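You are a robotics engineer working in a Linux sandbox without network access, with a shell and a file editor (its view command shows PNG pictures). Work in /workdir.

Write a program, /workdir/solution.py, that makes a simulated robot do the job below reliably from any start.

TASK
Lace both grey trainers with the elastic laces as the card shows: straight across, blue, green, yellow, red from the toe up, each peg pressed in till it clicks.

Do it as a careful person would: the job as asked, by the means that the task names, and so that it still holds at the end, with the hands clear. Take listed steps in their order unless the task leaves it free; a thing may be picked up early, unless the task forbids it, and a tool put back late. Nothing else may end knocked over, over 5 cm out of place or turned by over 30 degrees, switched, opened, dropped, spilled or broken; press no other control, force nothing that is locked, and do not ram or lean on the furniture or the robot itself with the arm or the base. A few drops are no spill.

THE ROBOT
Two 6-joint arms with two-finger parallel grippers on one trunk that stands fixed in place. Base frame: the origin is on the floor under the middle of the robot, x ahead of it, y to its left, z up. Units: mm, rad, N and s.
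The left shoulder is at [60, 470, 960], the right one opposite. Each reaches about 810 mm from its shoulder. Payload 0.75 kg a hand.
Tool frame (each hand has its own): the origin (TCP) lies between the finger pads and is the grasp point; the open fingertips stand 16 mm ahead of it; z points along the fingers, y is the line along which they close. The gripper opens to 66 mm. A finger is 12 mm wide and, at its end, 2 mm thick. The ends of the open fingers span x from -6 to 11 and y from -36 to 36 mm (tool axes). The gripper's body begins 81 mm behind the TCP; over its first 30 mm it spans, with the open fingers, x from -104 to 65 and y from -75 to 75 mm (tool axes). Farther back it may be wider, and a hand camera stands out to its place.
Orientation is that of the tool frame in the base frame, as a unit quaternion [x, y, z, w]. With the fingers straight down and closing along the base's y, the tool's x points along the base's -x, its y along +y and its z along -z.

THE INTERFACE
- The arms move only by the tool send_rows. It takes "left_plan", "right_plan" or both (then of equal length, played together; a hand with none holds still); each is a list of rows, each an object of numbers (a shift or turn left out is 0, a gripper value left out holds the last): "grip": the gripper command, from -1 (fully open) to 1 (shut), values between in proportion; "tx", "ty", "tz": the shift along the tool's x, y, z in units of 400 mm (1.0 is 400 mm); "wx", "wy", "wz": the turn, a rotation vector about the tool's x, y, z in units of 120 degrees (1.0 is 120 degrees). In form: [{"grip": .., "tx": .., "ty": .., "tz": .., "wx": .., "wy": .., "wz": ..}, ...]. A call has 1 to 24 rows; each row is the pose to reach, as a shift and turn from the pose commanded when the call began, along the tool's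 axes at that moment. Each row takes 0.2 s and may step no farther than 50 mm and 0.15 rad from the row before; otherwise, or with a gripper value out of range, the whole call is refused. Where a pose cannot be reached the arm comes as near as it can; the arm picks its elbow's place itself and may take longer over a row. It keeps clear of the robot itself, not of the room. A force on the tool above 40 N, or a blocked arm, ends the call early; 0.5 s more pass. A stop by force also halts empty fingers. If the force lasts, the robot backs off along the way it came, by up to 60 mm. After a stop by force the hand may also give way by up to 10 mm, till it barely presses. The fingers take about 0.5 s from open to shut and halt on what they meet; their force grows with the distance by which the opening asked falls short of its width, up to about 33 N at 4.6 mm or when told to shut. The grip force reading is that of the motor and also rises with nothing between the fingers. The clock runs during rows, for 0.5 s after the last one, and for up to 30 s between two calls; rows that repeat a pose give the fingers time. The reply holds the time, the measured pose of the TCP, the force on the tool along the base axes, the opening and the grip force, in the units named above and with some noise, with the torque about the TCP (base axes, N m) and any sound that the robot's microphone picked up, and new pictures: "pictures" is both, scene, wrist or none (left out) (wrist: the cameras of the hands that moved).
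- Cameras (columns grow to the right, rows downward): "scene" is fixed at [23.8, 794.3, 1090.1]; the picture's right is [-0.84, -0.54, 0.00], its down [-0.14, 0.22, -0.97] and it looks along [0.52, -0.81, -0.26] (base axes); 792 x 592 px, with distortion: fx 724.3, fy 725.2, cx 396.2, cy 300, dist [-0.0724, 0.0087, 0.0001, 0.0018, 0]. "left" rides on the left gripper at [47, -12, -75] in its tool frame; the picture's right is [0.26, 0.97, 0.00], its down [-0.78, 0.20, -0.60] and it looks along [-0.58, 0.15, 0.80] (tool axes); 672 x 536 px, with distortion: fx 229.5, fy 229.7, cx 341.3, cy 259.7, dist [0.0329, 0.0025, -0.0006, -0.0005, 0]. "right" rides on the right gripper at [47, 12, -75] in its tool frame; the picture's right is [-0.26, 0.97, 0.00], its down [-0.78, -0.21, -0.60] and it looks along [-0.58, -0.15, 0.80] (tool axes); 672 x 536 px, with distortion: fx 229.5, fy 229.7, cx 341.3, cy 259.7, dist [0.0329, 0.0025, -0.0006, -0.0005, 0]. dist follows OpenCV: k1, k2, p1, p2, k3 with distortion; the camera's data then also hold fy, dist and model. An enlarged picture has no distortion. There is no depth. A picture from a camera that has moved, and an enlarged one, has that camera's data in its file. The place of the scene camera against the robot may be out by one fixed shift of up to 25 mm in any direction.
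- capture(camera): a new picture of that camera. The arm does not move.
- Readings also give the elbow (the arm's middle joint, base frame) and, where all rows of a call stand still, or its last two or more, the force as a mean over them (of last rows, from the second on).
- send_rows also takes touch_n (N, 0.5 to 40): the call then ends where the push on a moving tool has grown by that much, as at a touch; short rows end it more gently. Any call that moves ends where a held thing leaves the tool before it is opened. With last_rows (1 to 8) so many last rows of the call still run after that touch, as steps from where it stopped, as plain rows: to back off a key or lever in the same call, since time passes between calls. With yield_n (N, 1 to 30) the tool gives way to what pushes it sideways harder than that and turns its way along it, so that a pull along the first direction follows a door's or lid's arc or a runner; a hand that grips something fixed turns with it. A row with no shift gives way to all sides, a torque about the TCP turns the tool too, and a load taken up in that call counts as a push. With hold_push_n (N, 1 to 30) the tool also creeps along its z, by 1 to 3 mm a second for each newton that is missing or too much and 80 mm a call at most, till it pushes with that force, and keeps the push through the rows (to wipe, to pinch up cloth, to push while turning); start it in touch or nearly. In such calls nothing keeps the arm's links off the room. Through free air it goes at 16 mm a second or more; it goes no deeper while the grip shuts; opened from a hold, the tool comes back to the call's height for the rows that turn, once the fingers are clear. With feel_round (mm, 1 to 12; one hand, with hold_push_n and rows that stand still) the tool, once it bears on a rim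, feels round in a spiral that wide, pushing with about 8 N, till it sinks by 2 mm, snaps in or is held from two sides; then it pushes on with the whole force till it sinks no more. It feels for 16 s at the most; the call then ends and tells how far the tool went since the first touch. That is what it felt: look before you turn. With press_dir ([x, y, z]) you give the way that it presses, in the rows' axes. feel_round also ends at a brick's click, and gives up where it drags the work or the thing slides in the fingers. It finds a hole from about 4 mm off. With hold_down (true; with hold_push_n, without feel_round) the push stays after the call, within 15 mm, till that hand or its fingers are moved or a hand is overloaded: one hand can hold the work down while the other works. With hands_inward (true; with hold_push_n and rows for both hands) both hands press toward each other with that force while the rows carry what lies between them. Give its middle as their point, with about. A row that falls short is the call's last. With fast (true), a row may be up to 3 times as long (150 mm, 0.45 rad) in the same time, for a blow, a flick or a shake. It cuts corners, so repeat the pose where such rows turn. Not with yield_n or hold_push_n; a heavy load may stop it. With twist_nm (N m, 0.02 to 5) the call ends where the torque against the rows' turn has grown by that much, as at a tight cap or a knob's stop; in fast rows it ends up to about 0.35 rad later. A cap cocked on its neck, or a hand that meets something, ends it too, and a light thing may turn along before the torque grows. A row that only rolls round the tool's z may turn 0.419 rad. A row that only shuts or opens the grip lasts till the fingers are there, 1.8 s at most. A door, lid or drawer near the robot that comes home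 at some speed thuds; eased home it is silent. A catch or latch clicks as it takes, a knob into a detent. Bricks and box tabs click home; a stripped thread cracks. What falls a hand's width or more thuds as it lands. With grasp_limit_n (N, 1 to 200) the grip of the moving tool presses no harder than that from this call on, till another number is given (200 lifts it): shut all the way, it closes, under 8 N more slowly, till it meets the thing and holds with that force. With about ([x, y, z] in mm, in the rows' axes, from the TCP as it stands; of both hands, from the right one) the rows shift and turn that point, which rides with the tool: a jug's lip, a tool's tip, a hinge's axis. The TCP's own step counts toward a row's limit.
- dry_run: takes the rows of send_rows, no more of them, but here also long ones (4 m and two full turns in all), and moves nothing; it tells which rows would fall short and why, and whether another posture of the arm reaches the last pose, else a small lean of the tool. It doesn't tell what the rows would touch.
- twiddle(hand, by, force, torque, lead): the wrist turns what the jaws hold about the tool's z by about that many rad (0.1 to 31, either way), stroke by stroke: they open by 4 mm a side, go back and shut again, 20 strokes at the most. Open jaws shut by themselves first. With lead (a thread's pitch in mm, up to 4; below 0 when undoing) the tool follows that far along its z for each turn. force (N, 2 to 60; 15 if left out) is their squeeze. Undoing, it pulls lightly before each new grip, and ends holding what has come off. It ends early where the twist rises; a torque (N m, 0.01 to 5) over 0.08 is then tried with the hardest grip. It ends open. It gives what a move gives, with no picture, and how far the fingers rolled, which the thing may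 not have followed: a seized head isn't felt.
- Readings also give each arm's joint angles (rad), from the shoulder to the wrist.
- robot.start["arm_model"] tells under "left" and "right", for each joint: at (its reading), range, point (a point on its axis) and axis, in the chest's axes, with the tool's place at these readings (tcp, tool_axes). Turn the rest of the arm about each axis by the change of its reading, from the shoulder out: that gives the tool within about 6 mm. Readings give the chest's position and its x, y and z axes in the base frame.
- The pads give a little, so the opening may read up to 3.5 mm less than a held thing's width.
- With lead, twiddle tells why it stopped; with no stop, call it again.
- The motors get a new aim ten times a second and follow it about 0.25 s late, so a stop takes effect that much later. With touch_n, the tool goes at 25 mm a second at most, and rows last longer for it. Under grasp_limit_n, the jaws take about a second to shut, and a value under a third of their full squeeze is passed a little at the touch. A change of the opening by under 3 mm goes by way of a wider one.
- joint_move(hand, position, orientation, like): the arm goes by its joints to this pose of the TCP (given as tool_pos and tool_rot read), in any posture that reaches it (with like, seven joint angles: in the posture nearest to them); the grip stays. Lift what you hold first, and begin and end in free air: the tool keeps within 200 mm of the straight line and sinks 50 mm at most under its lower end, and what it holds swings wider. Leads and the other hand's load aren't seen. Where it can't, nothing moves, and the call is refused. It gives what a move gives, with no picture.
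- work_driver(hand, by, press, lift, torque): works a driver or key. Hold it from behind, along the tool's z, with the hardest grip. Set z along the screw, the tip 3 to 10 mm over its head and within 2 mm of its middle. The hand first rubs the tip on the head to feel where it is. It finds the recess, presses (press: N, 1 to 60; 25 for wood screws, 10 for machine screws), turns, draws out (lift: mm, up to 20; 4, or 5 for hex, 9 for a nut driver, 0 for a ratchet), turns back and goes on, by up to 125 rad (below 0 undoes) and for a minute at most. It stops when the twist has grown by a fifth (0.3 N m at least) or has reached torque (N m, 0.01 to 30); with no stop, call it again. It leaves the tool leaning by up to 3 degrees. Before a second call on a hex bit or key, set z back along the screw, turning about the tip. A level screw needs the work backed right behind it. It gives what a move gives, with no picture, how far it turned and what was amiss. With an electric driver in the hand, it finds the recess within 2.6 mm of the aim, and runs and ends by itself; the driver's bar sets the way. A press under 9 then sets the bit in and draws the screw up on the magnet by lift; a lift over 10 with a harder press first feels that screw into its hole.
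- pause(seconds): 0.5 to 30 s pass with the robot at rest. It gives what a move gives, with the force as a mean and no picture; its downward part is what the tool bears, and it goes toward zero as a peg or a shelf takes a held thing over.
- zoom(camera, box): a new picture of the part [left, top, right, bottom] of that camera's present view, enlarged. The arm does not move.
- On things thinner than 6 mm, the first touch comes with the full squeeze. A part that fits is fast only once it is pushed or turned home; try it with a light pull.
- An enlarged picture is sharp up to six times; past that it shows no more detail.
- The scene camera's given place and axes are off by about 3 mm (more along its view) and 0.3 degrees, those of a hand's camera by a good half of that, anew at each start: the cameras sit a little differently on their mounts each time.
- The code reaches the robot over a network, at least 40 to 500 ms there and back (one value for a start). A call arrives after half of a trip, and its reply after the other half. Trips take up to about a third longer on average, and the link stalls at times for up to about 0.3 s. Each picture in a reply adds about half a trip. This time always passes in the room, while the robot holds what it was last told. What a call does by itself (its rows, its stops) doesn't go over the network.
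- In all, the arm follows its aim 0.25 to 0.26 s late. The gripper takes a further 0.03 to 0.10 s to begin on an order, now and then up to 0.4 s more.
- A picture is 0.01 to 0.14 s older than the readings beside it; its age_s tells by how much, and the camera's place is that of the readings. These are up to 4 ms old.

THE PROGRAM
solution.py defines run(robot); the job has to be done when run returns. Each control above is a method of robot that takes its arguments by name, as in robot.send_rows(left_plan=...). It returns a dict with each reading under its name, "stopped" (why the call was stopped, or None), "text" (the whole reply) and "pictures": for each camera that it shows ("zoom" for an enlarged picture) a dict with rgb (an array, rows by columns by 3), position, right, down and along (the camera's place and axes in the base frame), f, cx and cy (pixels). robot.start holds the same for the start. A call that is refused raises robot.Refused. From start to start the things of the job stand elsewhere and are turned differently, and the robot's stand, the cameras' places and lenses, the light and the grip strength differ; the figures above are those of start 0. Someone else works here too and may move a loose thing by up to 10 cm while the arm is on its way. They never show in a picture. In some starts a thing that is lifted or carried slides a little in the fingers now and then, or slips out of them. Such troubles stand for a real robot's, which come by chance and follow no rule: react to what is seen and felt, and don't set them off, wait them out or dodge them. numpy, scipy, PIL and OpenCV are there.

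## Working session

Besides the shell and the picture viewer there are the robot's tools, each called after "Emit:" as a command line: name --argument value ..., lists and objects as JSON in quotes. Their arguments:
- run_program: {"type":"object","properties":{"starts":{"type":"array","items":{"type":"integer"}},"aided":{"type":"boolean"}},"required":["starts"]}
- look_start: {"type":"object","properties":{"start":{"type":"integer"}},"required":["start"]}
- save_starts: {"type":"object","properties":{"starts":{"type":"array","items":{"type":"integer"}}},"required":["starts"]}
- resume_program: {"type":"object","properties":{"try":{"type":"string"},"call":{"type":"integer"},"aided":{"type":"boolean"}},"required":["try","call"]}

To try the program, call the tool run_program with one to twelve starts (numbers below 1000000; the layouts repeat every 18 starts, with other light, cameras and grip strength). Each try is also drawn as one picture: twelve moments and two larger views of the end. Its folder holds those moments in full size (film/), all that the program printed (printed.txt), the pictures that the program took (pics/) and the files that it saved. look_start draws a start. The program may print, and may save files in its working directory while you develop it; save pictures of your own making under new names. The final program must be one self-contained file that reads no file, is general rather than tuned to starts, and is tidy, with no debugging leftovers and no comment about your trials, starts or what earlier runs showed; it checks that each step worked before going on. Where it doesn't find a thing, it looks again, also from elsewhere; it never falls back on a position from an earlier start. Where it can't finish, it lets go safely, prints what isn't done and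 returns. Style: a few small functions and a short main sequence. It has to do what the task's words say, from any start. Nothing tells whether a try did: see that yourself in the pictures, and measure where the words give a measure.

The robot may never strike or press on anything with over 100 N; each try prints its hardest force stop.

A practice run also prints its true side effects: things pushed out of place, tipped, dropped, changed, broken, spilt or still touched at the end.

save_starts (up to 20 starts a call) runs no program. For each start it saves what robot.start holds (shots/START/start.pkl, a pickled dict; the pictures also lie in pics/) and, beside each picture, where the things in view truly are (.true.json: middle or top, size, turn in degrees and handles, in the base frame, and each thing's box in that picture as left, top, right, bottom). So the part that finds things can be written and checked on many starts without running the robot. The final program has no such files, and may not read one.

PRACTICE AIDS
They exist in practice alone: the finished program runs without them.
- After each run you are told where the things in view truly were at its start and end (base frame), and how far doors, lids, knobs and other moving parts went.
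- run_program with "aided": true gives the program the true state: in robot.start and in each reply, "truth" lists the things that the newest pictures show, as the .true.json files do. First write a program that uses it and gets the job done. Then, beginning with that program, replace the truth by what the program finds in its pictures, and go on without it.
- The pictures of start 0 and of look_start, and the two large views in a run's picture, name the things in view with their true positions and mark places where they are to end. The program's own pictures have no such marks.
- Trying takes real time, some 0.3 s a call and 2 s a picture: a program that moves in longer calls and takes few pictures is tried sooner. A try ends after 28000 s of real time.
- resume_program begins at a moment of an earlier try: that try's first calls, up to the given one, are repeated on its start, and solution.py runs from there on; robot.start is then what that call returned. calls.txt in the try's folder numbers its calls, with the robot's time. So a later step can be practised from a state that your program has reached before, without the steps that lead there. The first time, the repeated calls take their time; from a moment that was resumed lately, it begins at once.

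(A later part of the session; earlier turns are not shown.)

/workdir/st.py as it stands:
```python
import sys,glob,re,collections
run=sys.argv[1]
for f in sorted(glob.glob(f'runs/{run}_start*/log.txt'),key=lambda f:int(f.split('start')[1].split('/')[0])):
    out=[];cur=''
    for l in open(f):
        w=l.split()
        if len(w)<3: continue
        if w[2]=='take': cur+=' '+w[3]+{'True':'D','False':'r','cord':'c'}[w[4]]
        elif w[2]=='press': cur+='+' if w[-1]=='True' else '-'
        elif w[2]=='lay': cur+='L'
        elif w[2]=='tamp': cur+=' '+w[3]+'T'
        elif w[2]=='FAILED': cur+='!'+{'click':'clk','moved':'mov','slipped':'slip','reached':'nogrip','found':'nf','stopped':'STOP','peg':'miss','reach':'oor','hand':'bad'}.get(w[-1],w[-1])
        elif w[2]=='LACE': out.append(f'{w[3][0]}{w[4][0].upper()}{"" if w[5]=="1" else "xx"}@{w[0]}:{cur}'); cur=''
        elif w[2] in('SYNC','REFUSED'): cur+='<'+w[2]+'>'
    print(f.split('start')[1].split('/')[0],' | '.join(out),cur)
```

Emit:
run_program --starts '[0,1,2,3,4,7,8,10,11,13,14,17]' --aided false

```text
start 0: the program ran to its end; ended at 2027 s after 1390 calls; force stops 0; side effects: none; picture: runs/028_start0/film.png
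truly, at the start (base frame, mm): blue elastic lace middle [446.0, 368.0, 744.0]; blue lace peg middle [440.0, 340.0, 746.0], turned 69.0 degrees; blue lace peg middle [458.0, 393.0, 746.0], turned -107.0 degrees; blue elastic lace middle [472.0, -139.0, 747.0]; blue lace peg middle [496.0, -154.0, 746.0], turned 150.0 degrees; blue lace peg middle [445.0, -137.0, 746.0], turned -9.0 degrees; green elastic lace middle [496.0, 265.0, 756.0]; green lace peg middle [512.0, 291.0, 758.0], turned -127.0 degrees; green lace peg middle [473.0, 245.0, 758.0], turned 46.0 degrees; green elastic lace middle [407.0, -194.0, 744.0]; green lace peg middle [419.0, -221.0, 746.0], turned 113.0 degrees; green lace peg middle [411.0, -164.0, 746.0], turned -96.0 degrees; yellow elastic lace middle [385.0, 328.0, 748.0]; yellow lace peg middle [378.0, 360.0, 746.0], turned -65.0 degrees; yellow lace peg middle [396.0, 298.0, 746.0], turned 99.0 degrees; yellow elastic lace middle [554.0, -94.0, 746.0]
truly, at the end (base frame, mm): blue elastic lace middle [551.0, 385.0, 745.0]; blue lace peg middle [579.0, 387.0, 746.0], turned 175.0 degrees; blue lace peg middle [523.0, 389.0, 746.0], turned 1.0 degrees; blue elastic lace middle [554.0, -36.0, 818.0]; blue lace peg middle [558.0, -62.0, 814.0], turned 102.0 degrees; blue lace peg middle [559.0, -11.0, 814.0], turned -112.0 degrees; green elastic lace middle [616.0, 281.0, 745.0]; green lace peg middle [631.0, 254.0, 746.0], turned 127.0 degrees; green lace peg middle [595.0, 302.0, 750.0], turned -49.0 degrees; green elastic lace middle [407.0, -194.0, 744.0]; green lace peg middle [419.0, -221.0, 746.0], turned 113.0 degrees; green lace peg middle [411.0, -164.0, 746.0], turned -96.0 degrees; yellow elastic lace middle [385.0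, 328.0, 748.0]; yellow lace peg middle [378.0, 360.0, 746.0], turned -65.0 degrees; yellow lace peg middle [396.0, 298.0, 746.0], turned 99.0 degrees; yellow elastic lace middle [554.0, -95.0, 746.0]
time cap
cpu 57

start 1: the program ran to its end; ended at 1263 s after 839 calls; force stops 0; side effects: none; picture: runs/028_start1/film.png
truly, at the start (base frame, mm): blue elastic lace middle [423.0, 339.0, 746.0]; blue lace peg middle [418.0, 311.0, 746.0], turned 72.0 degrees; blue lace peg middle [435.0, 364.0, 746.0], turned -108.0 degrees; blue elastic lace middle [416.0, -227.0, 757.0]; blue lace peg middle [419.0, -255.0, 758.0], turned 88.0 degrees; blue lace peg middle [423.0, -200.0, 758.0], turned -94.0 degrees; green elastic lace middle [489.0, 338.0, 746.0]; green lace peg middle [459.0, 333.0, 750.0], turned 6.0 degrees; green lace peg middle [519.0, 344.0, 750.0], turned -167.0 degrees; green elastic lace middle [606.0, -168.0, 746.0]; green lace peg middle [620.0, -196.0, 746.0], turned 126.0 degrees; green lace peg middle [587.0, -143.0, 746.0], turned -63.0 degrees; yellow elastic lace middle [380.0, 320.0, 748.0]; yellow lace peg middle [360.0, 295.0, 746.0], turned 60.0 degrees; yellow lace peg middle [394.0, 349.0, 746.0], turned -125.0 degrees; yellow elastic lace middle [456.0, -234.0, 760.0]
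truly, at the end (base frame, mm): blue elastic lace middle [508.0, 89.0, 815.0]; blue lace peg middle [509.0, 115.0, 814.0], turned -100.0 degrees; blue lace peg middle [509.0, 63.0, 814.0], turned 83.0 degrees; blue elastic lace middle [459.0, -97.0, 818.0]; blue lace peg middle [460.0, -71.0, 814.0], turned -78.0 degrees; blue lace peg middle [463.0, -122.0, 814.0], turned 114.0 degrees; green elastic lace middle [484.0, 89.0, 828.0]; green lace peg middle [484.0, 62.0, 819.0], turned 91.0 degrees; green lace peg middle [484.0, 117.0, 819.0], turned -91.0 degrees; green elastic lace middle [431.0, -99.0, 826.0]; green lace peg middle [438.0, -126.0, 819.0], turned 120.0 degrees; green lace peg middle [435.0, -71.0, 819.0], turned -99.0 degrees; yellow elastic lace middle [464.0, 89.0, 832.0]; yellow lace peg middle [460.0, 60.0, 823.0], turned 78.0 degrees; yellow lace peg middle [460.0, 118.0, 824.0], turned -85.0 degrees; yellow elastic lace middle [408.0, -101.0, 832.0]
cpu 63

start 2: the program ran to its end; ended at 1208 s after 875 calls; force stops 0; side effects: none; picture: runs/028_start2/film.png
truly, at the start (base frame, mm): blue elastic lace middle [427.0, 341.0, 746.0]; blue lace peg middle [444.0, 318.0, 746.0], turned 136.0 degrees; blue lace peg middle [404.0, 358.0, 746.0], turned -47.0 degrees; blue elastic lace middle [543.0, -176.0, 745.0]; blue lace peg middle [534.0, -202.0, 746.0], turned 75.0 degrees; blue lace peg middle [542.0, -148.0, 746.0], turned -94.0 degrees; green elastic lace middle [488.0, 426.0, 744.0]; green lace peg middle [459.0, 417.0, 746.0], turned 25.0 degrees; green lace peg middle [515.0, 441.0, 746.0], turned -160.0 degrees; green elastic lace middle [592.0, -217.0, 744.0]; green lace peg middle [604.0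, -245.0, 746.0], turned 113.0 degrees; green lace peg middle [595.0, -187.0, 746.0], turned -94.0 degrees; yellow elastic lace middle [327.0, 225.0, 743.0]; yellow lace peg middle [343.0, 198.0, 746.0], turned 121.0 degrees; yellow lace peg middle [323.0, 256.0, 746.0], turned -83.0 degrees; yellow elastic lace middle [480.0, -158.0, 746.0]
truly, at the end (base frame, mm): blue elastic lace middle [505.0, 92.0, 817.0]; blue lace peg middle [507.0, 66.0, 814.0], turned 87.0 degrees; blue lace peg middle [508.0, 117.0, 814.0], turned -102.0 degrees; blue elastic lace middle [501.0, -89.0, 818.0]; blue lace peg middle [506.0, -63.0, 814.0], turned -97.0 degrees; blue lace peg middle [505.0, -115.0, 814.0], turned 104.0 degrees; green lace peg middle [482.0, 65.0, 819.0], turned 89.0 degrees; green lace peg middle [484.0, 120.0, 820.0], turned -93.0 degrees; green elastic lace middle [485.0, -89.0, 824.0]; green lace peg middle [481.0, -61.0, 819.0], turned -95.0 degrees; green lace peg middle [480.0, -117.0, 819.0], turned 62.0 degrees; yellow elastic lace middle [459.0, 92.0, 833.0]; yellow lace peg middle [459.0, 122.0, 824.0], turned -94.0 degrees; yellow lace peg middle [458.0, 64.0, 823.0], turned 89.0 degrees; yellow elastic lace middle [456.0, -89.0, 833.0]; yellow lace peg middle [456.0, -60.0, 823.0], turned -83.0 degrees
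cpu 59

start 3: the program ran to its end; ended at 1497 s after 999 calls; force stops 0; side effects: none; picture: runs/028_start3/film.png
truly, at the start (base frame, mm): blue elastic lace middle [569.0, 336.0, 744.0]; blue lace peg middle [594.0, 323.0, 746.0], turned 149.0 degrees; blue lace peg middle [553.0, 358.0, 746.0], turned -49.0 degrees; blue elastic lace middle [233.0, -134.0, 745.0]; blue lace peg middle [233.0, -106.0, 746.0], turned -84.0 degrees; blue lace peg middle [244.0, -160.0, 746.0], turned 108.0 degrees; green elastic lace middle [437.0, 338.0, 759.0]; green lace peg middle [461.0, 357.0, 758.0], turned -146.0 degrees; green lace peg middle [408.0, 328.0, 758.0], turned 21.0 degrees; green elastic lace middle [474.0, -283.0, 744.0]; green lace peg middle [472.0, -252.0, 746.0], turned -99.0 degrees; green lace peg middle [471.0, -313.0, 746.0], turned 95.0 degrees; yellow elastic lace middle [272.0, 305.0, 744.0]; yellow lace peg middle [246.0, 325.0, 746.0], turned -35.0 degrees; yellow lace peg middle [302.0, 296.0, 746.0], turned 160.0 degrees; yellow elastic lace middle [399.0, -183.0, 759.0]
truly, at the end (base frame, mm): blue elastic lace middle [456.0, 138.0, 815.0]; blue lace peg middle [458.0, 163.0, 814.0], turned -94.0 degrees; blue lace peg middle [457.0, 112.0, 814.0], turned 90.0 degrees; blue elastic lace middle [461.0, -28.0, 816.0]; blue lace peg middle [457.0, -54.0, 814.0], turned 97.0 degrees; blue lace peg middle [454.0, -3.0, 813.0], turned -64.0 degrees; green elastic lace middle [429.0, 137.0, 826.0]; green lace peg middle [432.0, 166.0, 819.0], turned -88.0 degrees; green lace peg middle [432.0, 110.0, 819.0], turned 121.0 degrees; green elastic lace middle [425.0, -31.0, 826.0]; green lace peg middle [429.0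, -3.0, 819.0], turned -104.0 degrees; green lace peg middle [432.0, -58.0, 819.0], turned 117.0 degrees; yellow elastic lace middle [411.0, 138.0, 833.0]; yellow lace peg middle [408.0, 109.0, 823.0], turned 87.0 degrees; yellow lace peg middle [408.0, 167.0, 824.0], turned -85.0 degrees; yellow elastic lace middle [406.0, -32.0, 833.0]
cpu 67

start 4: the program ran to its end; ended at 1355 s after 861 calls; force stops 0; side effects: none; picture: runs/028_start4/film.png
truly, at the start (base frame, mm): blue elastic lace middle [302.0, 224.0, 747.0]; blue lace peg middle [303.0, 252.0, 746.0], turned -97.0 degrees; blue lace peg middle [292.0, 198.0, 746.0], turned 76.0 degrees; blue elastic lace middle [395.0, -265.0, 756.0]; blue lace peg middle [416.0, -246.0, 758.0], turned -132.0 degrees; blue lace peg middle [382.0, -287.0, 746.0], turned 49.0 degrees; green elastic lace middle [480.0, 434.0, 745.0]; green lace peg middle [507.0, 448.0, 746.0], turned -160.0 degrees; green lace peg middle [450.0, 430.0, 746.0], turned 14.0 degrees; green elastic lace middle [356.0, -165.0, 745.0]; green lace peg middle [346.0, -194.0, 746.0], turned 77.0 degrees; green lace peg middle [358.0, -135.0, 746.0], turned -100.0 degrees; yellow elastic lace middle [352.0, 314.0, 746.0]; yellow lace peg middle [372.0, 339.0, 746.0], turned -124.0 degrees; yellow lace peg middle [339.0, 284.0, 746.0], turned 61.0 degrees; yellow elastic lace middle [485.0, -236.0, 755.0]
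truly, at the end (base frame, mm): blue elastic lace middle [469.0, 111.0, 818.0]; blue lace peg middle [474.0, 136.0, 814.0], turned -103.0 degrees; blue lace peg middle [473.0, 85.0, 814.0], turned 102.0 degrees; blue elastic lace middle [468.0, -86.0, 818.0]; blue lace peg middle [472.0, -111.0, 814.0], turned 108.0 degrees; blue lace peg middle [471.0, -60.0, 814.0], turned -94.0 degrees; green elastic lace middle [449.0, 112.0, 827.0]; green lace peg middle [449.0, 139.0, 819.0], turned -96.0 degrees; green lace peg middle [447.0, 84.0, 819.0], turned 85.0 degrees; green elastic lace middle [443.0, -87.0, 826.0]; green lace peg middle [447.0, -114.0, 819.0], turned 103.0 degrees; green lace peg middle [446.0, -59.0, 819.0], turned -99.0 degrees; yellow elastic lace middle [427.0, 112.0, 833.0]; yellow lace peg middle [423.0, 83.0, 823.0], turned 81.0 degrees; yellow lace peg middle [425.0, 141.0, 824.0], turned -90.0 degrees; yellow elastic lace middle [423.0, -87.0, 833.0]
cpu 58

start 7: the program ran to its end; ended at 1376 s after 932 calls; force stops 0; side effects: none; picture: runs/028_start7/film.png
truly, at the start (base frame, mm): blue elastic lace middle [285.0, 361.0, 744.0]; blue lace peg middle [257.0, 357.0, 746.0], turned 17.0 degrees; blue lace peg middle [310.0, 372.0, 746.0], turned -164.0 degrees; blue elastic lace middle [418.0, -197.0, 745.0]; blue lace peg middle [415.0, -225.0, 746.0], turned 78.0 degrees; blue lace peg middle [431.0, -172.0, 746.0], turned -112.0 degrees; green elastic lace middle [415.0, 412.0, 756.0]; green lace peg middle [410.0, 441.0, 758.0], turned -78.0 degrees; green lace peg middle [431.0, 386.0, 758.0], turned 117.0 degrees; green elastic lace middle [296.0, -58.0, 746.0]; green lace peg middle [276.0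, -82.0, 746.0], turned 45.0 degrees; green lace peg middle [322.0, -43.0, 746.0], turned -146.0 degrees; yellow elastic lace middle [274.0, 440.0, 745.0]; yellow lace peg middle [244.0, 427.0, 746.0], turned 12.0 degrees; yellow lace peg middle [305.0, 449.0, 746.0], turned -152.0 degrees; yellow elastic lace middle [395.0, -72.0, 759.0]
truly, at the end (base frame, mm): blue elastic lace middle [473.0, 226.0, 818.0]; blue lace peg middle [477.0, 200.0, 814.0], turned 97.0 degrees; blue lace peg middle [477.0, 252.0, 814.0], turned -103.0 degrees; blue elastic lace middle [462.0, 68.0, 815.0]; blue lace peg middle [458.0, 94.0, 814.0], turned -70.0 degrees; blue lace peg middle [459.0, 42.0, 814.0], turned 98.0 degrees; green elastic lace middle [453.0, 226.0, 828.0]; green lace peg middle [452.0, 198.0, 819.0], turned 90.0 degrees; green lace peg middle [452.0, 254.0, 820.0], turned -90.0 degrees; green elastic lace middle [427.0, 67.0, 826.0]; green lace peg middle [433.0, 95.0, 818.0], turned -114.0 degrees; green lace peg middle [434.0, 40.0, 819.0], turned 118.0 degrees; yellow elastic lace middle [432.0, 226.0, 832.0]; yellow lace peg middle [428.0, 255.0, 824.0], turned -85.0 degrees; yellow lace peg middle [427.0, 197.0, 823.0], turned 78.0 degrees; yellow elastic lace middle [410.0, 67.0, 833.0]
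cpu 68

start 8: the program ran to its end; ended at 2031 s after 1514 calls; force stops 0; side effects: grey trainer left tipped; picture: runs/028_start8/film.png
truly, at the start (base frame, mm): blue elastic lace middle [301.0, 318.0, 746.0]; blue lace peg middle [325.0, 332.0, 746.0], turned -145.0 degrees; blue lace peg middle [282.0, 298.0, 746.0], turned 39.0 degrees; blue elastic lace middle [362.0, -215.0, 743.0]; blue lace peg middle [387.0, -228.0, 746.0], turned 145.0 degrees; blue lace peg middle [340.0, -198.0, 746.0], turned -27.0 degrees; green elastic lace middle [637.0, 339.0, 744.0]; green lace peg middle [642.0, 369.0, 746.0], turned -94.0 degrees; green lace peg middle [641.0, 309.0, 746.0], turned 94.0 degrees; green elastic lace middle [363.0, -189.0, 746.0]; green lace peg middle [353.0, -218.0, 746.0], turned 66.0 degrees; green lace peg middle [383.0, -166.0, 746.0], turned -124.0 degrees; yellow elastic lace middle [332.0, 323.0, 746.0]; yellow lace peg middle [314.0, 296.0, 746.0], turned 61.0 degrees; yellow lace peg middle [339.0, 354.0, 746.0], turned -105.0 degrees; yellow elastic lace middle [449.0, -234.0, 759.0]
truly, at the end (base frame, mm): blue elastic lace middle [604.0, 136.0, 744.0]; blue lace peg middle [610.0, 109.0, 746.0], turned 110.0 degrees; blue lace peg middle [590.0, 160.0, 746.0], turned -67.0 degrees; blue elastic lace middle [523.0, -103.0, 816.0]; blue lace peg middle [526.0, -77.0, 814.0], turned -104.0 degrees; blue lace peg middle [525.0, -129.0, 814.0], turned 86.0 degrees; green elastic lace middle [484.0, 227.0, 757.0]; green lace peg middle [460.0, 208.0, 758.0], turned 25.0 degrees; green lace peg middle [512.0, 241.0, 758.0], turned -143.0 degrees; green elastic lace middle [503.0, -103.0, 827.0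]; green lace peg middle [501.0, -75.0, 819.0], turned -89.0 degrees; green lace peg middle [500.0, -131.0, 819.0], turned 85.0 degrees; yellow elastic lace middle [338.0, 329.0, 744.0]; yellow lace peg middle [335.0, 296.0, 746.0], turned 94.0 degrees; yellow lace peg middle [334.0, 361.0, 746.0], turned -91.0 degrees; yellow elastic lace middle [448.0, -233.0, 758.0]
time cap
cpu 65

start 10: the program ran to its end; ended at 2013 s after 1285 calls; force stops 1, the hardest at 40 N; side effects: none; picture: runs/028_start10/film.png
truly, at the start (base frame, mm): blue elastic lace middle [629.0, 247.0, 744.0]; blue lace peg middle [606.0, 231.0, 746.0], turned 27.0 degrees; blue lace peg middle [656.0, 256.0, 746.0], turned -155.0 degrees; blue elastic lace middle [383.0, -330.0, 746.0]; blue lace peg middle [376.0, -358.0, 746.0], turned 84.0 degrees; blue lace peg middle [383.0, -302.0, 746.0], turned -99.0 degrees; green elastic lace middle [463.0, 315.0, 752.0]; green lace peg middle [434.0, 323.0, 746.0], turned -22.0 degrees; green lace peg middle [487.0, 298.0, 758.0], turned 149.0 degrees; green elastic lace middle [344.0, -206.0, 744.0]; green lace peg middle [344.0, -176.0, 746.0], turned -94.0 degrees; green lace peg middle [335.0, -236.0, 746.0], turned 82.0 degrees; yellow elastic lace middle [321.0, 291.0, 744.0]; yellow lace peg middle [297.0, 270.0, 746.0], turned 44.0 degrees; yellow lace peg middle [337.0, 318.0, 746.0], turned -124.0 degrees; yellow elastic lace middle [428.0, -221.0, 758.0]
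truly, at the end (base frame, mm): blue elastic lace middle [500.0, 91.0, 815.0]; blue lace peg middle [494.0, 117.0, 814.0], turned -63.0 degrees; blue lace peg middle [493.0, 66.0, 814.0], turned 81.0 degrees; blue elastic lace middle [531.0, -103.0, 816.0]; blue lace peg middle [531.0, -129.0, 815.0], turned 98.0 degrees; blue lace peg middle [533.0, -78.0, 814.0], turned -85.0 degrees; green elastic lace middle [476.0, 92.0, 824.0]; green lace peg middle [469.0, 120.0, 819.0], turned -58.0 degrees; green lace peg middle [468.0, 64.0, 820.0], turned 79.0 degrees; green elastic lace middle [504.0, -102.0, 827.0]; green lace peg middle [508.0, -74.0, 819.0], turned -99.0 degrees; green lace peg middle [505.0, -130.0, 819.0], turned 101.0 degrees; yellow elastic lace middle [448.0, 92.0, 832.0]; yellow lace peg middle [443.0, 64.0, 823.0], turned 74.0 degrees; yellow lace peg middle [445.0, 122.0, 825.0], turned -93.0 degrees; yellow elastic lace middle [484.0, -101.0, 832.0]
time cap
cpu 59

start 11: the program ran to its end; ended at 1590 s after 885 calls; force stops 0; side effects: none; picture: runs/028_start11/film.png
truly, at the start (base frame, mm): blue elastic lace middle [382.0, 402.0, 745.0]; blue lace peg middle [383.0, 374.0, 746.0], turned 85.0 degrees; blue lace peg middle [387.0, 430.0, 746.0], turned -92.0 degrees; blue elastic lace middle [375.0, -141.0, 760.0]; blue lace peg middle [392.0, -163.0, 758.0], turned 131.0 degrees; blue lace peg middle [350.0, -129.0, 758.0], turned -32.0 degrees; green elastic lace middle [447.0, 400.0, 744.0]; green lace peg middle [467.0, 377.0, 746.0], turned 136.0 degrees; green lace peg middle [420.0, 413.0, 746.0], turned -31.0 degrees; green elastic lace middle [308.0, -170.0, 745.0]; green lace peg middle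 [302.0, -140.0, 746.0], turned -84.0 degrees; green lace peg middle [306.0, -201.0, 746.0], turned 93.0 degrees; yellow elastic lace middle [582.0, 321.0, 744.0]; yellow lace peg middle [601.0, 295.0, 746.0], turned 127.0 degrees; yellow lace peg middle [554.0, 335.0, 746.0], turned -27.0 degrees; yellow elastic lace middle [396.0, -209.0, 756.0]
truly, at the end (base frame, mm): blue elastic lace middle [502.0, 148.0, 815.0]; blue lace peg middle [500.0, 174.0, 814.0], turned -97.0 degrees; blue lace peg middle [498.0, 123.0, 814.0], turned 77.0 degrees; blue elastic lace middle [463.0, -37.0, 815.0]; blue lace peg middle [458.0, -63.0, 814.0], turned 87.0 degrees; blue lace peg middle [458.0, -11.0, 814.0], turned -83.0 degrees; green elastic lace middle [479.0, 149.0, 826.0]; green lace peg middle [473.0, 121.0, 819.0], turned 71.0 degrees; green lace peg middle [475.0, 177.0, 819.0], turned -89.0 degrees; green elastic lace middle [430.0, -37.0, 826.0]; green lace peg middle [433.0, -9.0, 818.0], turned -101.0 degrees; green lace peg middle [433.0, -65.0, 819.0], turned 98.0 degrees; yellow elastic lace middle [448.0, 149.0, 833.0]; yellow lace peg middle [449.0, 121.0, 823.0], turned 93.0 degrees; yellow lace peg middle [450.0, 178.0, 823.0], turned -94.0 degrees; yellow elastic lace middle [411.0, -36.0, 831.0]
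cpu 66

start 13: the program ran to its end; ended at 1384 s after 958 calls; force stops 0; side effects: none; picture: runs/028_start13/film.png
truly, at the start (base frame, mm): blue elastic lace middle [539.0, 230.0, 744.0]; blue lace peg middle [526.0, 255.0, 746.0], turned -51.0 degrees; blue lace peg middle [558.0, 209.0, 746.0], turned 120.0 degrees; blue elastic lace middle [394.0, -192.0, 756.0]; blue lace peg middle [417.0, -176.0, 758.0], turned -135.0 degrees; blue lace peg middle [377.0, -212.0, 746.0], turned 38.0 degrees; green elastic lace middle [580.0, 282.0, 747.0]; green lace peg middle [550.0, 289.0, 746.0], turned -13.0 degrees; green lace peg middle [609.0, 288.0, 746.0], turned -169.0 degrees; green elastic lace middle [598.0, -215.0, 746.0]; green lace peg middle [624.0, -198.0, 746.0], turned -140.0 degrees; green lace peg middle [581.0, -240.0, 746.0], turned 52.0 degrees; yellow elastic lace middle [351.0, 373.0, 747.0]; yellow lace peg middle [330.0, 348.0, 746.0], turned 40.0 degrees; yellow lace peg middle [377.0, 392.0, 746.0], turned -137.0 degrees; yellow elastic lace middle [452.0, -175.0, 757.0]
truly, at the end (base frame, mm): blue elastic lace middle [503.0, 145.0, 817.0]; blue lace peg middle [504.0, 170.0, 814.0], turned -98.0 degrees; blue lace peg middle [506.0, 119.0, 814.0], turned 92.0 degrees; blue elastic lace middle [529.0, -23.0, 816.0]; blue lace peg middle [527.0, -49.0, 814.0], turned 116.0 degrees; blue lace peg middle [526.0, 2.0, 814.0], turned -43.0 degrees; green elastic lace middle [477.0, 144.0, 827.0]; green lace peg middle [481.0, 116.0, 819.0], turned 98.0 degrees; green lace peg middle [479.0, 172.0, 819.0], turned -96.0 degrees; green elastic lace middle [503.0, -24.0, 824.0]; green lace peg middle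 [502.0, -52.0, 819.0], turned 116.0 degrees; green lace peg middle [501.0, 3.0, 819.0], turned -60.0 degrees; yellow elastic lace middle [454.0, 142.0, 833.0]; yellow lace peg middle [454.0, 172.0, 824.0], turned -90.0 degrees; yellow lace peg middle [457.0, 114.0, 823.0], turned 103.0 degrees; yellow elastic lace middle [483.0, -25.0, 831.0]
cpu 67

start 14: the program ran to its end; ended at 2049 s after 1590 calls; force stops 0; side effects: none; picture: runs/028_start14/film.png
truly, at the start (base frame, mm): blue elastic lace middle [587.0, 244.0, 746.0]; blue lace peg middle [582.0, 271.0, 746.0], turned -72.0 degrees; blue lace peg middle [600.0, 218.0, 746.0], turned 107.0 degrees; blue elastic lace middle [384.0, -135.0, 746.0]; blue lace peg middle [357.0, -143.0, 746.0], turned 12.0 degrees; blue lace peg middle [411.0, -141.0, 746.0], turned 173.0 degrees; green elastic lace middle [481.0, 286.0, 758.0]; green lace peg middle [488.0, 313.0, 747.0], turned -112.0 degrees; green lace peg middle [468.0, 259.0, 758.0], turned 74.0 degrees; green elastic lace middle [348.0, -204.0, 744.0]; green lace peg middle [347.0, -173.0, 746.0], turned -93.0 degrees; green lace peg middle [338.0, -233.0, 746.0], turned 77.0 degrees; yellow elastic lace middle [273.0, 286.0, 746.0]; yellow lace peg middle [242.0, 288.0, 739.0], turned 2.0 degrees; yellow lace peg middle [304.0, 293.0, 746.0], turned -171.0 degrees; yellow elastic lace middle [458.0, -224.0, 761.0]
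truly, at the end (base frame, mm): blue elastic lace middle [518.0, 132.0, 815.0]; blue lace peg middle [526.0, 108.0, 814.0], turned 100.0 degrees; blue lace peg middle [509.0, 156.0, 814.0], turned -79.0 degrees; blue elastic lace middle [482.0, -108.0, 818.0]; blue lace peg middle [490.0, -84.0, 814.0], turned -108.0 degrees; blue lace peg middle [481.0, -134.0, 814.0], turned 85.0 degrees; green elastic lace middle [498.0, 125.0, 825.0]; green lace peg middle [484.0, 150.0, 819.0], turned -77.0 degrees; green lace peg middle [503.0, 98.0, 819.0], turned 86.0 degrees; green elastic lace middle [457.0, -104.0, 826.0]; green lace peg middle [466.0, -77.0, 819.0], turned -103.0 degrees; green lace peg middle [455.0, -132.0, 819.0], turned 98.0 degrees; yellow elastic lace middle [478.0, 118.0, 830.0]; yellow lace peg middle [481.0, 88.0, 823.0], turned 94.0 degrees; yellow lace peg middle [461.0, 143.0, 824.0], turned -45.0 degrees; yellow elastic lace middle [440.0, -101.0, 832.0]
time cap
cpu 104

start 17: the program ran to its end; ended at 1633 s after 1043 calls; force stops 0; side effects: none; picture: runs/028_start17/film.png
truly, at the start (base frame, mm): blue elastic lace middle [632.0, 264.0, 745.0]; blue lace peg middle [656.0, 279.0, 746.0], turned -136.0 degrees; blue lace peg middle [611.0, 244.0, 746.0], turned 31.0 degrees; blue lace peg middle [540.0, -308.0, 746.0], turned -88.0 degrees; green elastic lace middle [510.0, 199.0, 756.0]; green lace peg middle [480.0, 204.0, 758.0], turned -5.0 degrees; green lace peg middle [537.0, 205.0, 746.0], turned -169.0 degrees; green elastic lace middle [325.0, -201.0, 747.0]; green lace peg middle [324.0, -171.0, 746.0], turned -84.0 degrees; green lace peg middle [337.0, -229.0, 746.0], turned 112.0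 degrees; yellow elastic lace middle [377.0, 305.0, 745.0]; yellow lace peg middle [390.0, 334.0, 746.0], turned -116.0 degrees; yellow lace peg middle [353.0, 284.0, 746.0], turned 43.0 degrees; yellow elastic lace middle [456.0, -242.0, 760.0]; yellow lace peg middle [452.0, -274.0, 758.0], turned 76.0 degrees; yellow lace peg middle [466.0, -211.0, 758.0], turned -104.0 degrees
truly, at the end (base frame, mm): blue elastic lace middle [505.0, 92.0, 817.0]; blue lace peg middle [508.0, 66.0, 814.0], turned 82.0 degrees; blue lace peg middle [506.0, 118.0, 814.0], turned -107.0 degrees; blue elastic lace middle [491.0, -98.0, 816.0]; blue lace peg middle [486.0, -72.0, 815.0], turned -81.0 degrees; blue lace peg middle [486.0, -123.0, 814.0], turned 90.0 degrees; green elastic lace middle [483.0, 92.0, 827.0]; green lace peg middle [483.0, 64.0, 819.0], turned 88.0 degrees; green lace peg middle [481.0, 119.0, 819.0], turned -90.0 degrees; green elastic lace middle [462.0, -98.0, 827.0]; green lace peg middle [461.0, -125.0, 819.0], turned 86.0 degrees; green lace peg middle [461.0, -70.0, 818.0], turned -92.0 degrees; yellow elastic lace middle [461.0, 91.0, 832.0]; yellow lace peg middle [456.0, 120.0, 824.0], turned -87.0 degrees; yellow lace peg middle [458.0, 61.0, 823.0], turned 79.0 degrees; yellow elastic lace middle [438.0, -97.0, 833.0]
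cpu 74
```

```bash
cd /workdir; python3 st.py 028 | sed -E 's/ \| [lr][BGYR]@[0-9]+:( \||$)/ ./g; s/ \| [lr][BGYR]@[0-9]+:( \||$)/ ./g'
```

```text
0 lBxx@953: 1cL 1D<REFUSED>!STOPL 1D!nfL 1D!nfL 1D!nfL 1D!nfL 1D!nfL 1D!nfL 1D!nfL 1D!nfL 1D!nfL 1D!nfL 1D!nfL 1D!nfL | rB@1294: 0rL 0D-+ 1rL 1r!miss 1rL 1rL 1r!miss 1D!finger 1D+  3rL 3D!nfL 3D!nfL 3D!nfL 3D!nfL 3D!nfL 3D!nfL 3rL 3D!nfL 3D!nfL 3D!nfL 3D!nfL 3D!nfL
1 lB@230: 1D+ 0D+ | rB@363: 1D+ 0rL 0D+ | lG@540: 3r!miss 3rL 3D+ 2D+ | rG@689: 3rL 3D+ 2D+ | lY@804: 5D+ 4D+ | rY@919: 5D+ 4D+ | lR@1034: 7D+ 6D+ | rR@1169: 7D!STOP 7D+ 6D+ . rB@1190: . rG@1210: . rY@1231: . rR@1259: 
2 lB@228: 1D+ 0D+ | rB@365: 1cL 1D+ 0D+ | lG@530: 3D+ 2D+ | rG@631: 3D+ 2D+ | lY@744: 5D+ 4D+ | rY@902: 5rL 5D+ 4D+ | lR@1006: 7D+ 6D+ | rR@1114: 7D+ 6D+ . rB@1137: . rG@1157: . rY@1184: . rR@1205: 
3 lB@293: 1D+ 0D+ | rB@458: 0rL 0D+ 1D+ | lG@581: 3D-+ 2D+ | rG@798: 2D!miss 2D+ 3D<REFUSED>!STOPL 3D-+ | lY@948: 5rL 5D+ 4D+ | rY@1101: 4D-+ 5D-+ | lR@1279: 7D+ 6D+ | rR@1397: 6D+ 7D+ . rB@1417: . rG@1439: . rY@1470: . rR@1493: 
4 lB@254: 1D+ 0D+ | rB@437: 1rL 1D+ 0D-+ | lG@621: 3D+ 2D+ | rG@786: 3rL 3D+ 2D+ | lY@905: 5D+ 4D+ | rY@1031: 5D+ 4D+ | lR@1151: 7D+ 6D+ | rR@1264: 7D+ 6D+ . rB@1286: . rG@1308: . rY@1330: . rR@1351: 
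7 lB@303: 1D+ 0D+ | rB@417: 0D+ 1D+ | lG@523: 3D+ 2D+ | rG@680: 2rL 2D+ 3D+ | lY@788: 5D+ 4D+ | rY@907: 4D+ 5D+ | lR@1136: 7D+ 6D!mov 6D-!badL 6D+ | rR@1278: 6D+!nogrip 7D+ . rB@1298: . rG@1318: . rY@1344: . rR@1371: 
8 lBxx@633: 1D<REFUSED>!STOPL 1D+ 1D+ 1T- 1T- 1D!nfL!nf!nf!nf!nf!nf!nf!nf!nf | rB@796: 1c!miss 1rL 1D+ 0D+ | lGxx@1483: 3D!nfL 3D!nfL 3D!nfL 3D!nfL 3D!nfL 3D!nfL 3rL 3D!nfL 3rL 3cL 3rL 3D!nfL 3D!nfL 3rL | rG@1626: 3rL 3D+ 2D+  5D!nfL 5D!nfL 5D!nfL 5D!nfL 5D!nfL 5D!nfL 5D!nfL
10 lB@320: 1rL 1D+ 0D+ | rB@490: 1rL 1D+ 0D+ | lG@610: 3D+ 2D+ | rG@736: 3D+ 2D+ | lY@870: 5D+ 4D+ | rY@1004: 5D+ 4D+ | lR@1180: 7rL 7D+ 6D+ | rR@1996:<REFUSED>!STOP<REFUSED>!STOP<REFUSED>!STOP<REFUSED>!STOP<REFUSED>!STOP!STOP 7rL 7D+ 6D+ | lB@2007: 
11 lB@412: 1rL 1D-!clk 1T+ 0D+ | rB@553: 0D+ 1D+ | lG@676: 3D+ 2D+ | rG@808: 2D+ 3D+ | lY@995: 5rL 5D+ 4D+ | rY@1148: 4D+ 5D+ | lR@1278: 7D+ 6D+ | rR@1470: 6rL 6D+ 7D+ . rB@1495: . rG@1520: . rY@1552: . rR@1585: 
13 lB@335: 1cL 1rL 1D+ 0D+ | rB@459: 0D+ 1D+ | lG@599: 3rL 3D+ 2D+ | rG@787: 2rL 2D+ 3rL 3D+ | lY@927: 5rL 5D+ 4D+ | rY@1041: 4D+ 5D+ | lR@1156: 7D+ 6D+ | rR@1278: 6D+ 7D+ . rB@1300: . rG@1321: . rY@1349: . rR@1380: 
14 lB@224: 1D+ 0D+ | rB@372: 1rL 1D+ 0D+ | lG@479: 3D+ 2D+ | rG@589: 3D+ 2D+ | lY@740: 5rL 5D+ 4D+ | rY@857: 5D+ 4D+ | lRxx@1702: 7rL 7D<REFUSED>!STOPL 7D+ 6D----!eyeletL 6D!STOP 6D----!eyeletL 6D!mov 6rL 6D!badL 6rL 6D----!eyeletL 6D--+ 6D-!clk 6D----!eyeletL | rR@1883: 7D+ 6D!mov 6cL 6D+  0D----!eyeletL 0D-!clk
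17 lB@314: 1rL 1D+ 0D-!clk 0T+ | rB@574: 1D+ 0D-!badL 0D!badL 0D-!clk 0D-+ | lG@731: 3rL 3D+ 2D+ | rG@854: 3D+ 2D+ | lY@1033: 5D+ 4D-!clk 4D+ | rY@1161: 5D+ 4D+ | lR@1418: 7rL 7rL 7D+ 6D+ 6T- | rR@1535: 7D+ 6D+ . rB@1561: . rG@1584: . rY@1606: . rR@1627: 
```

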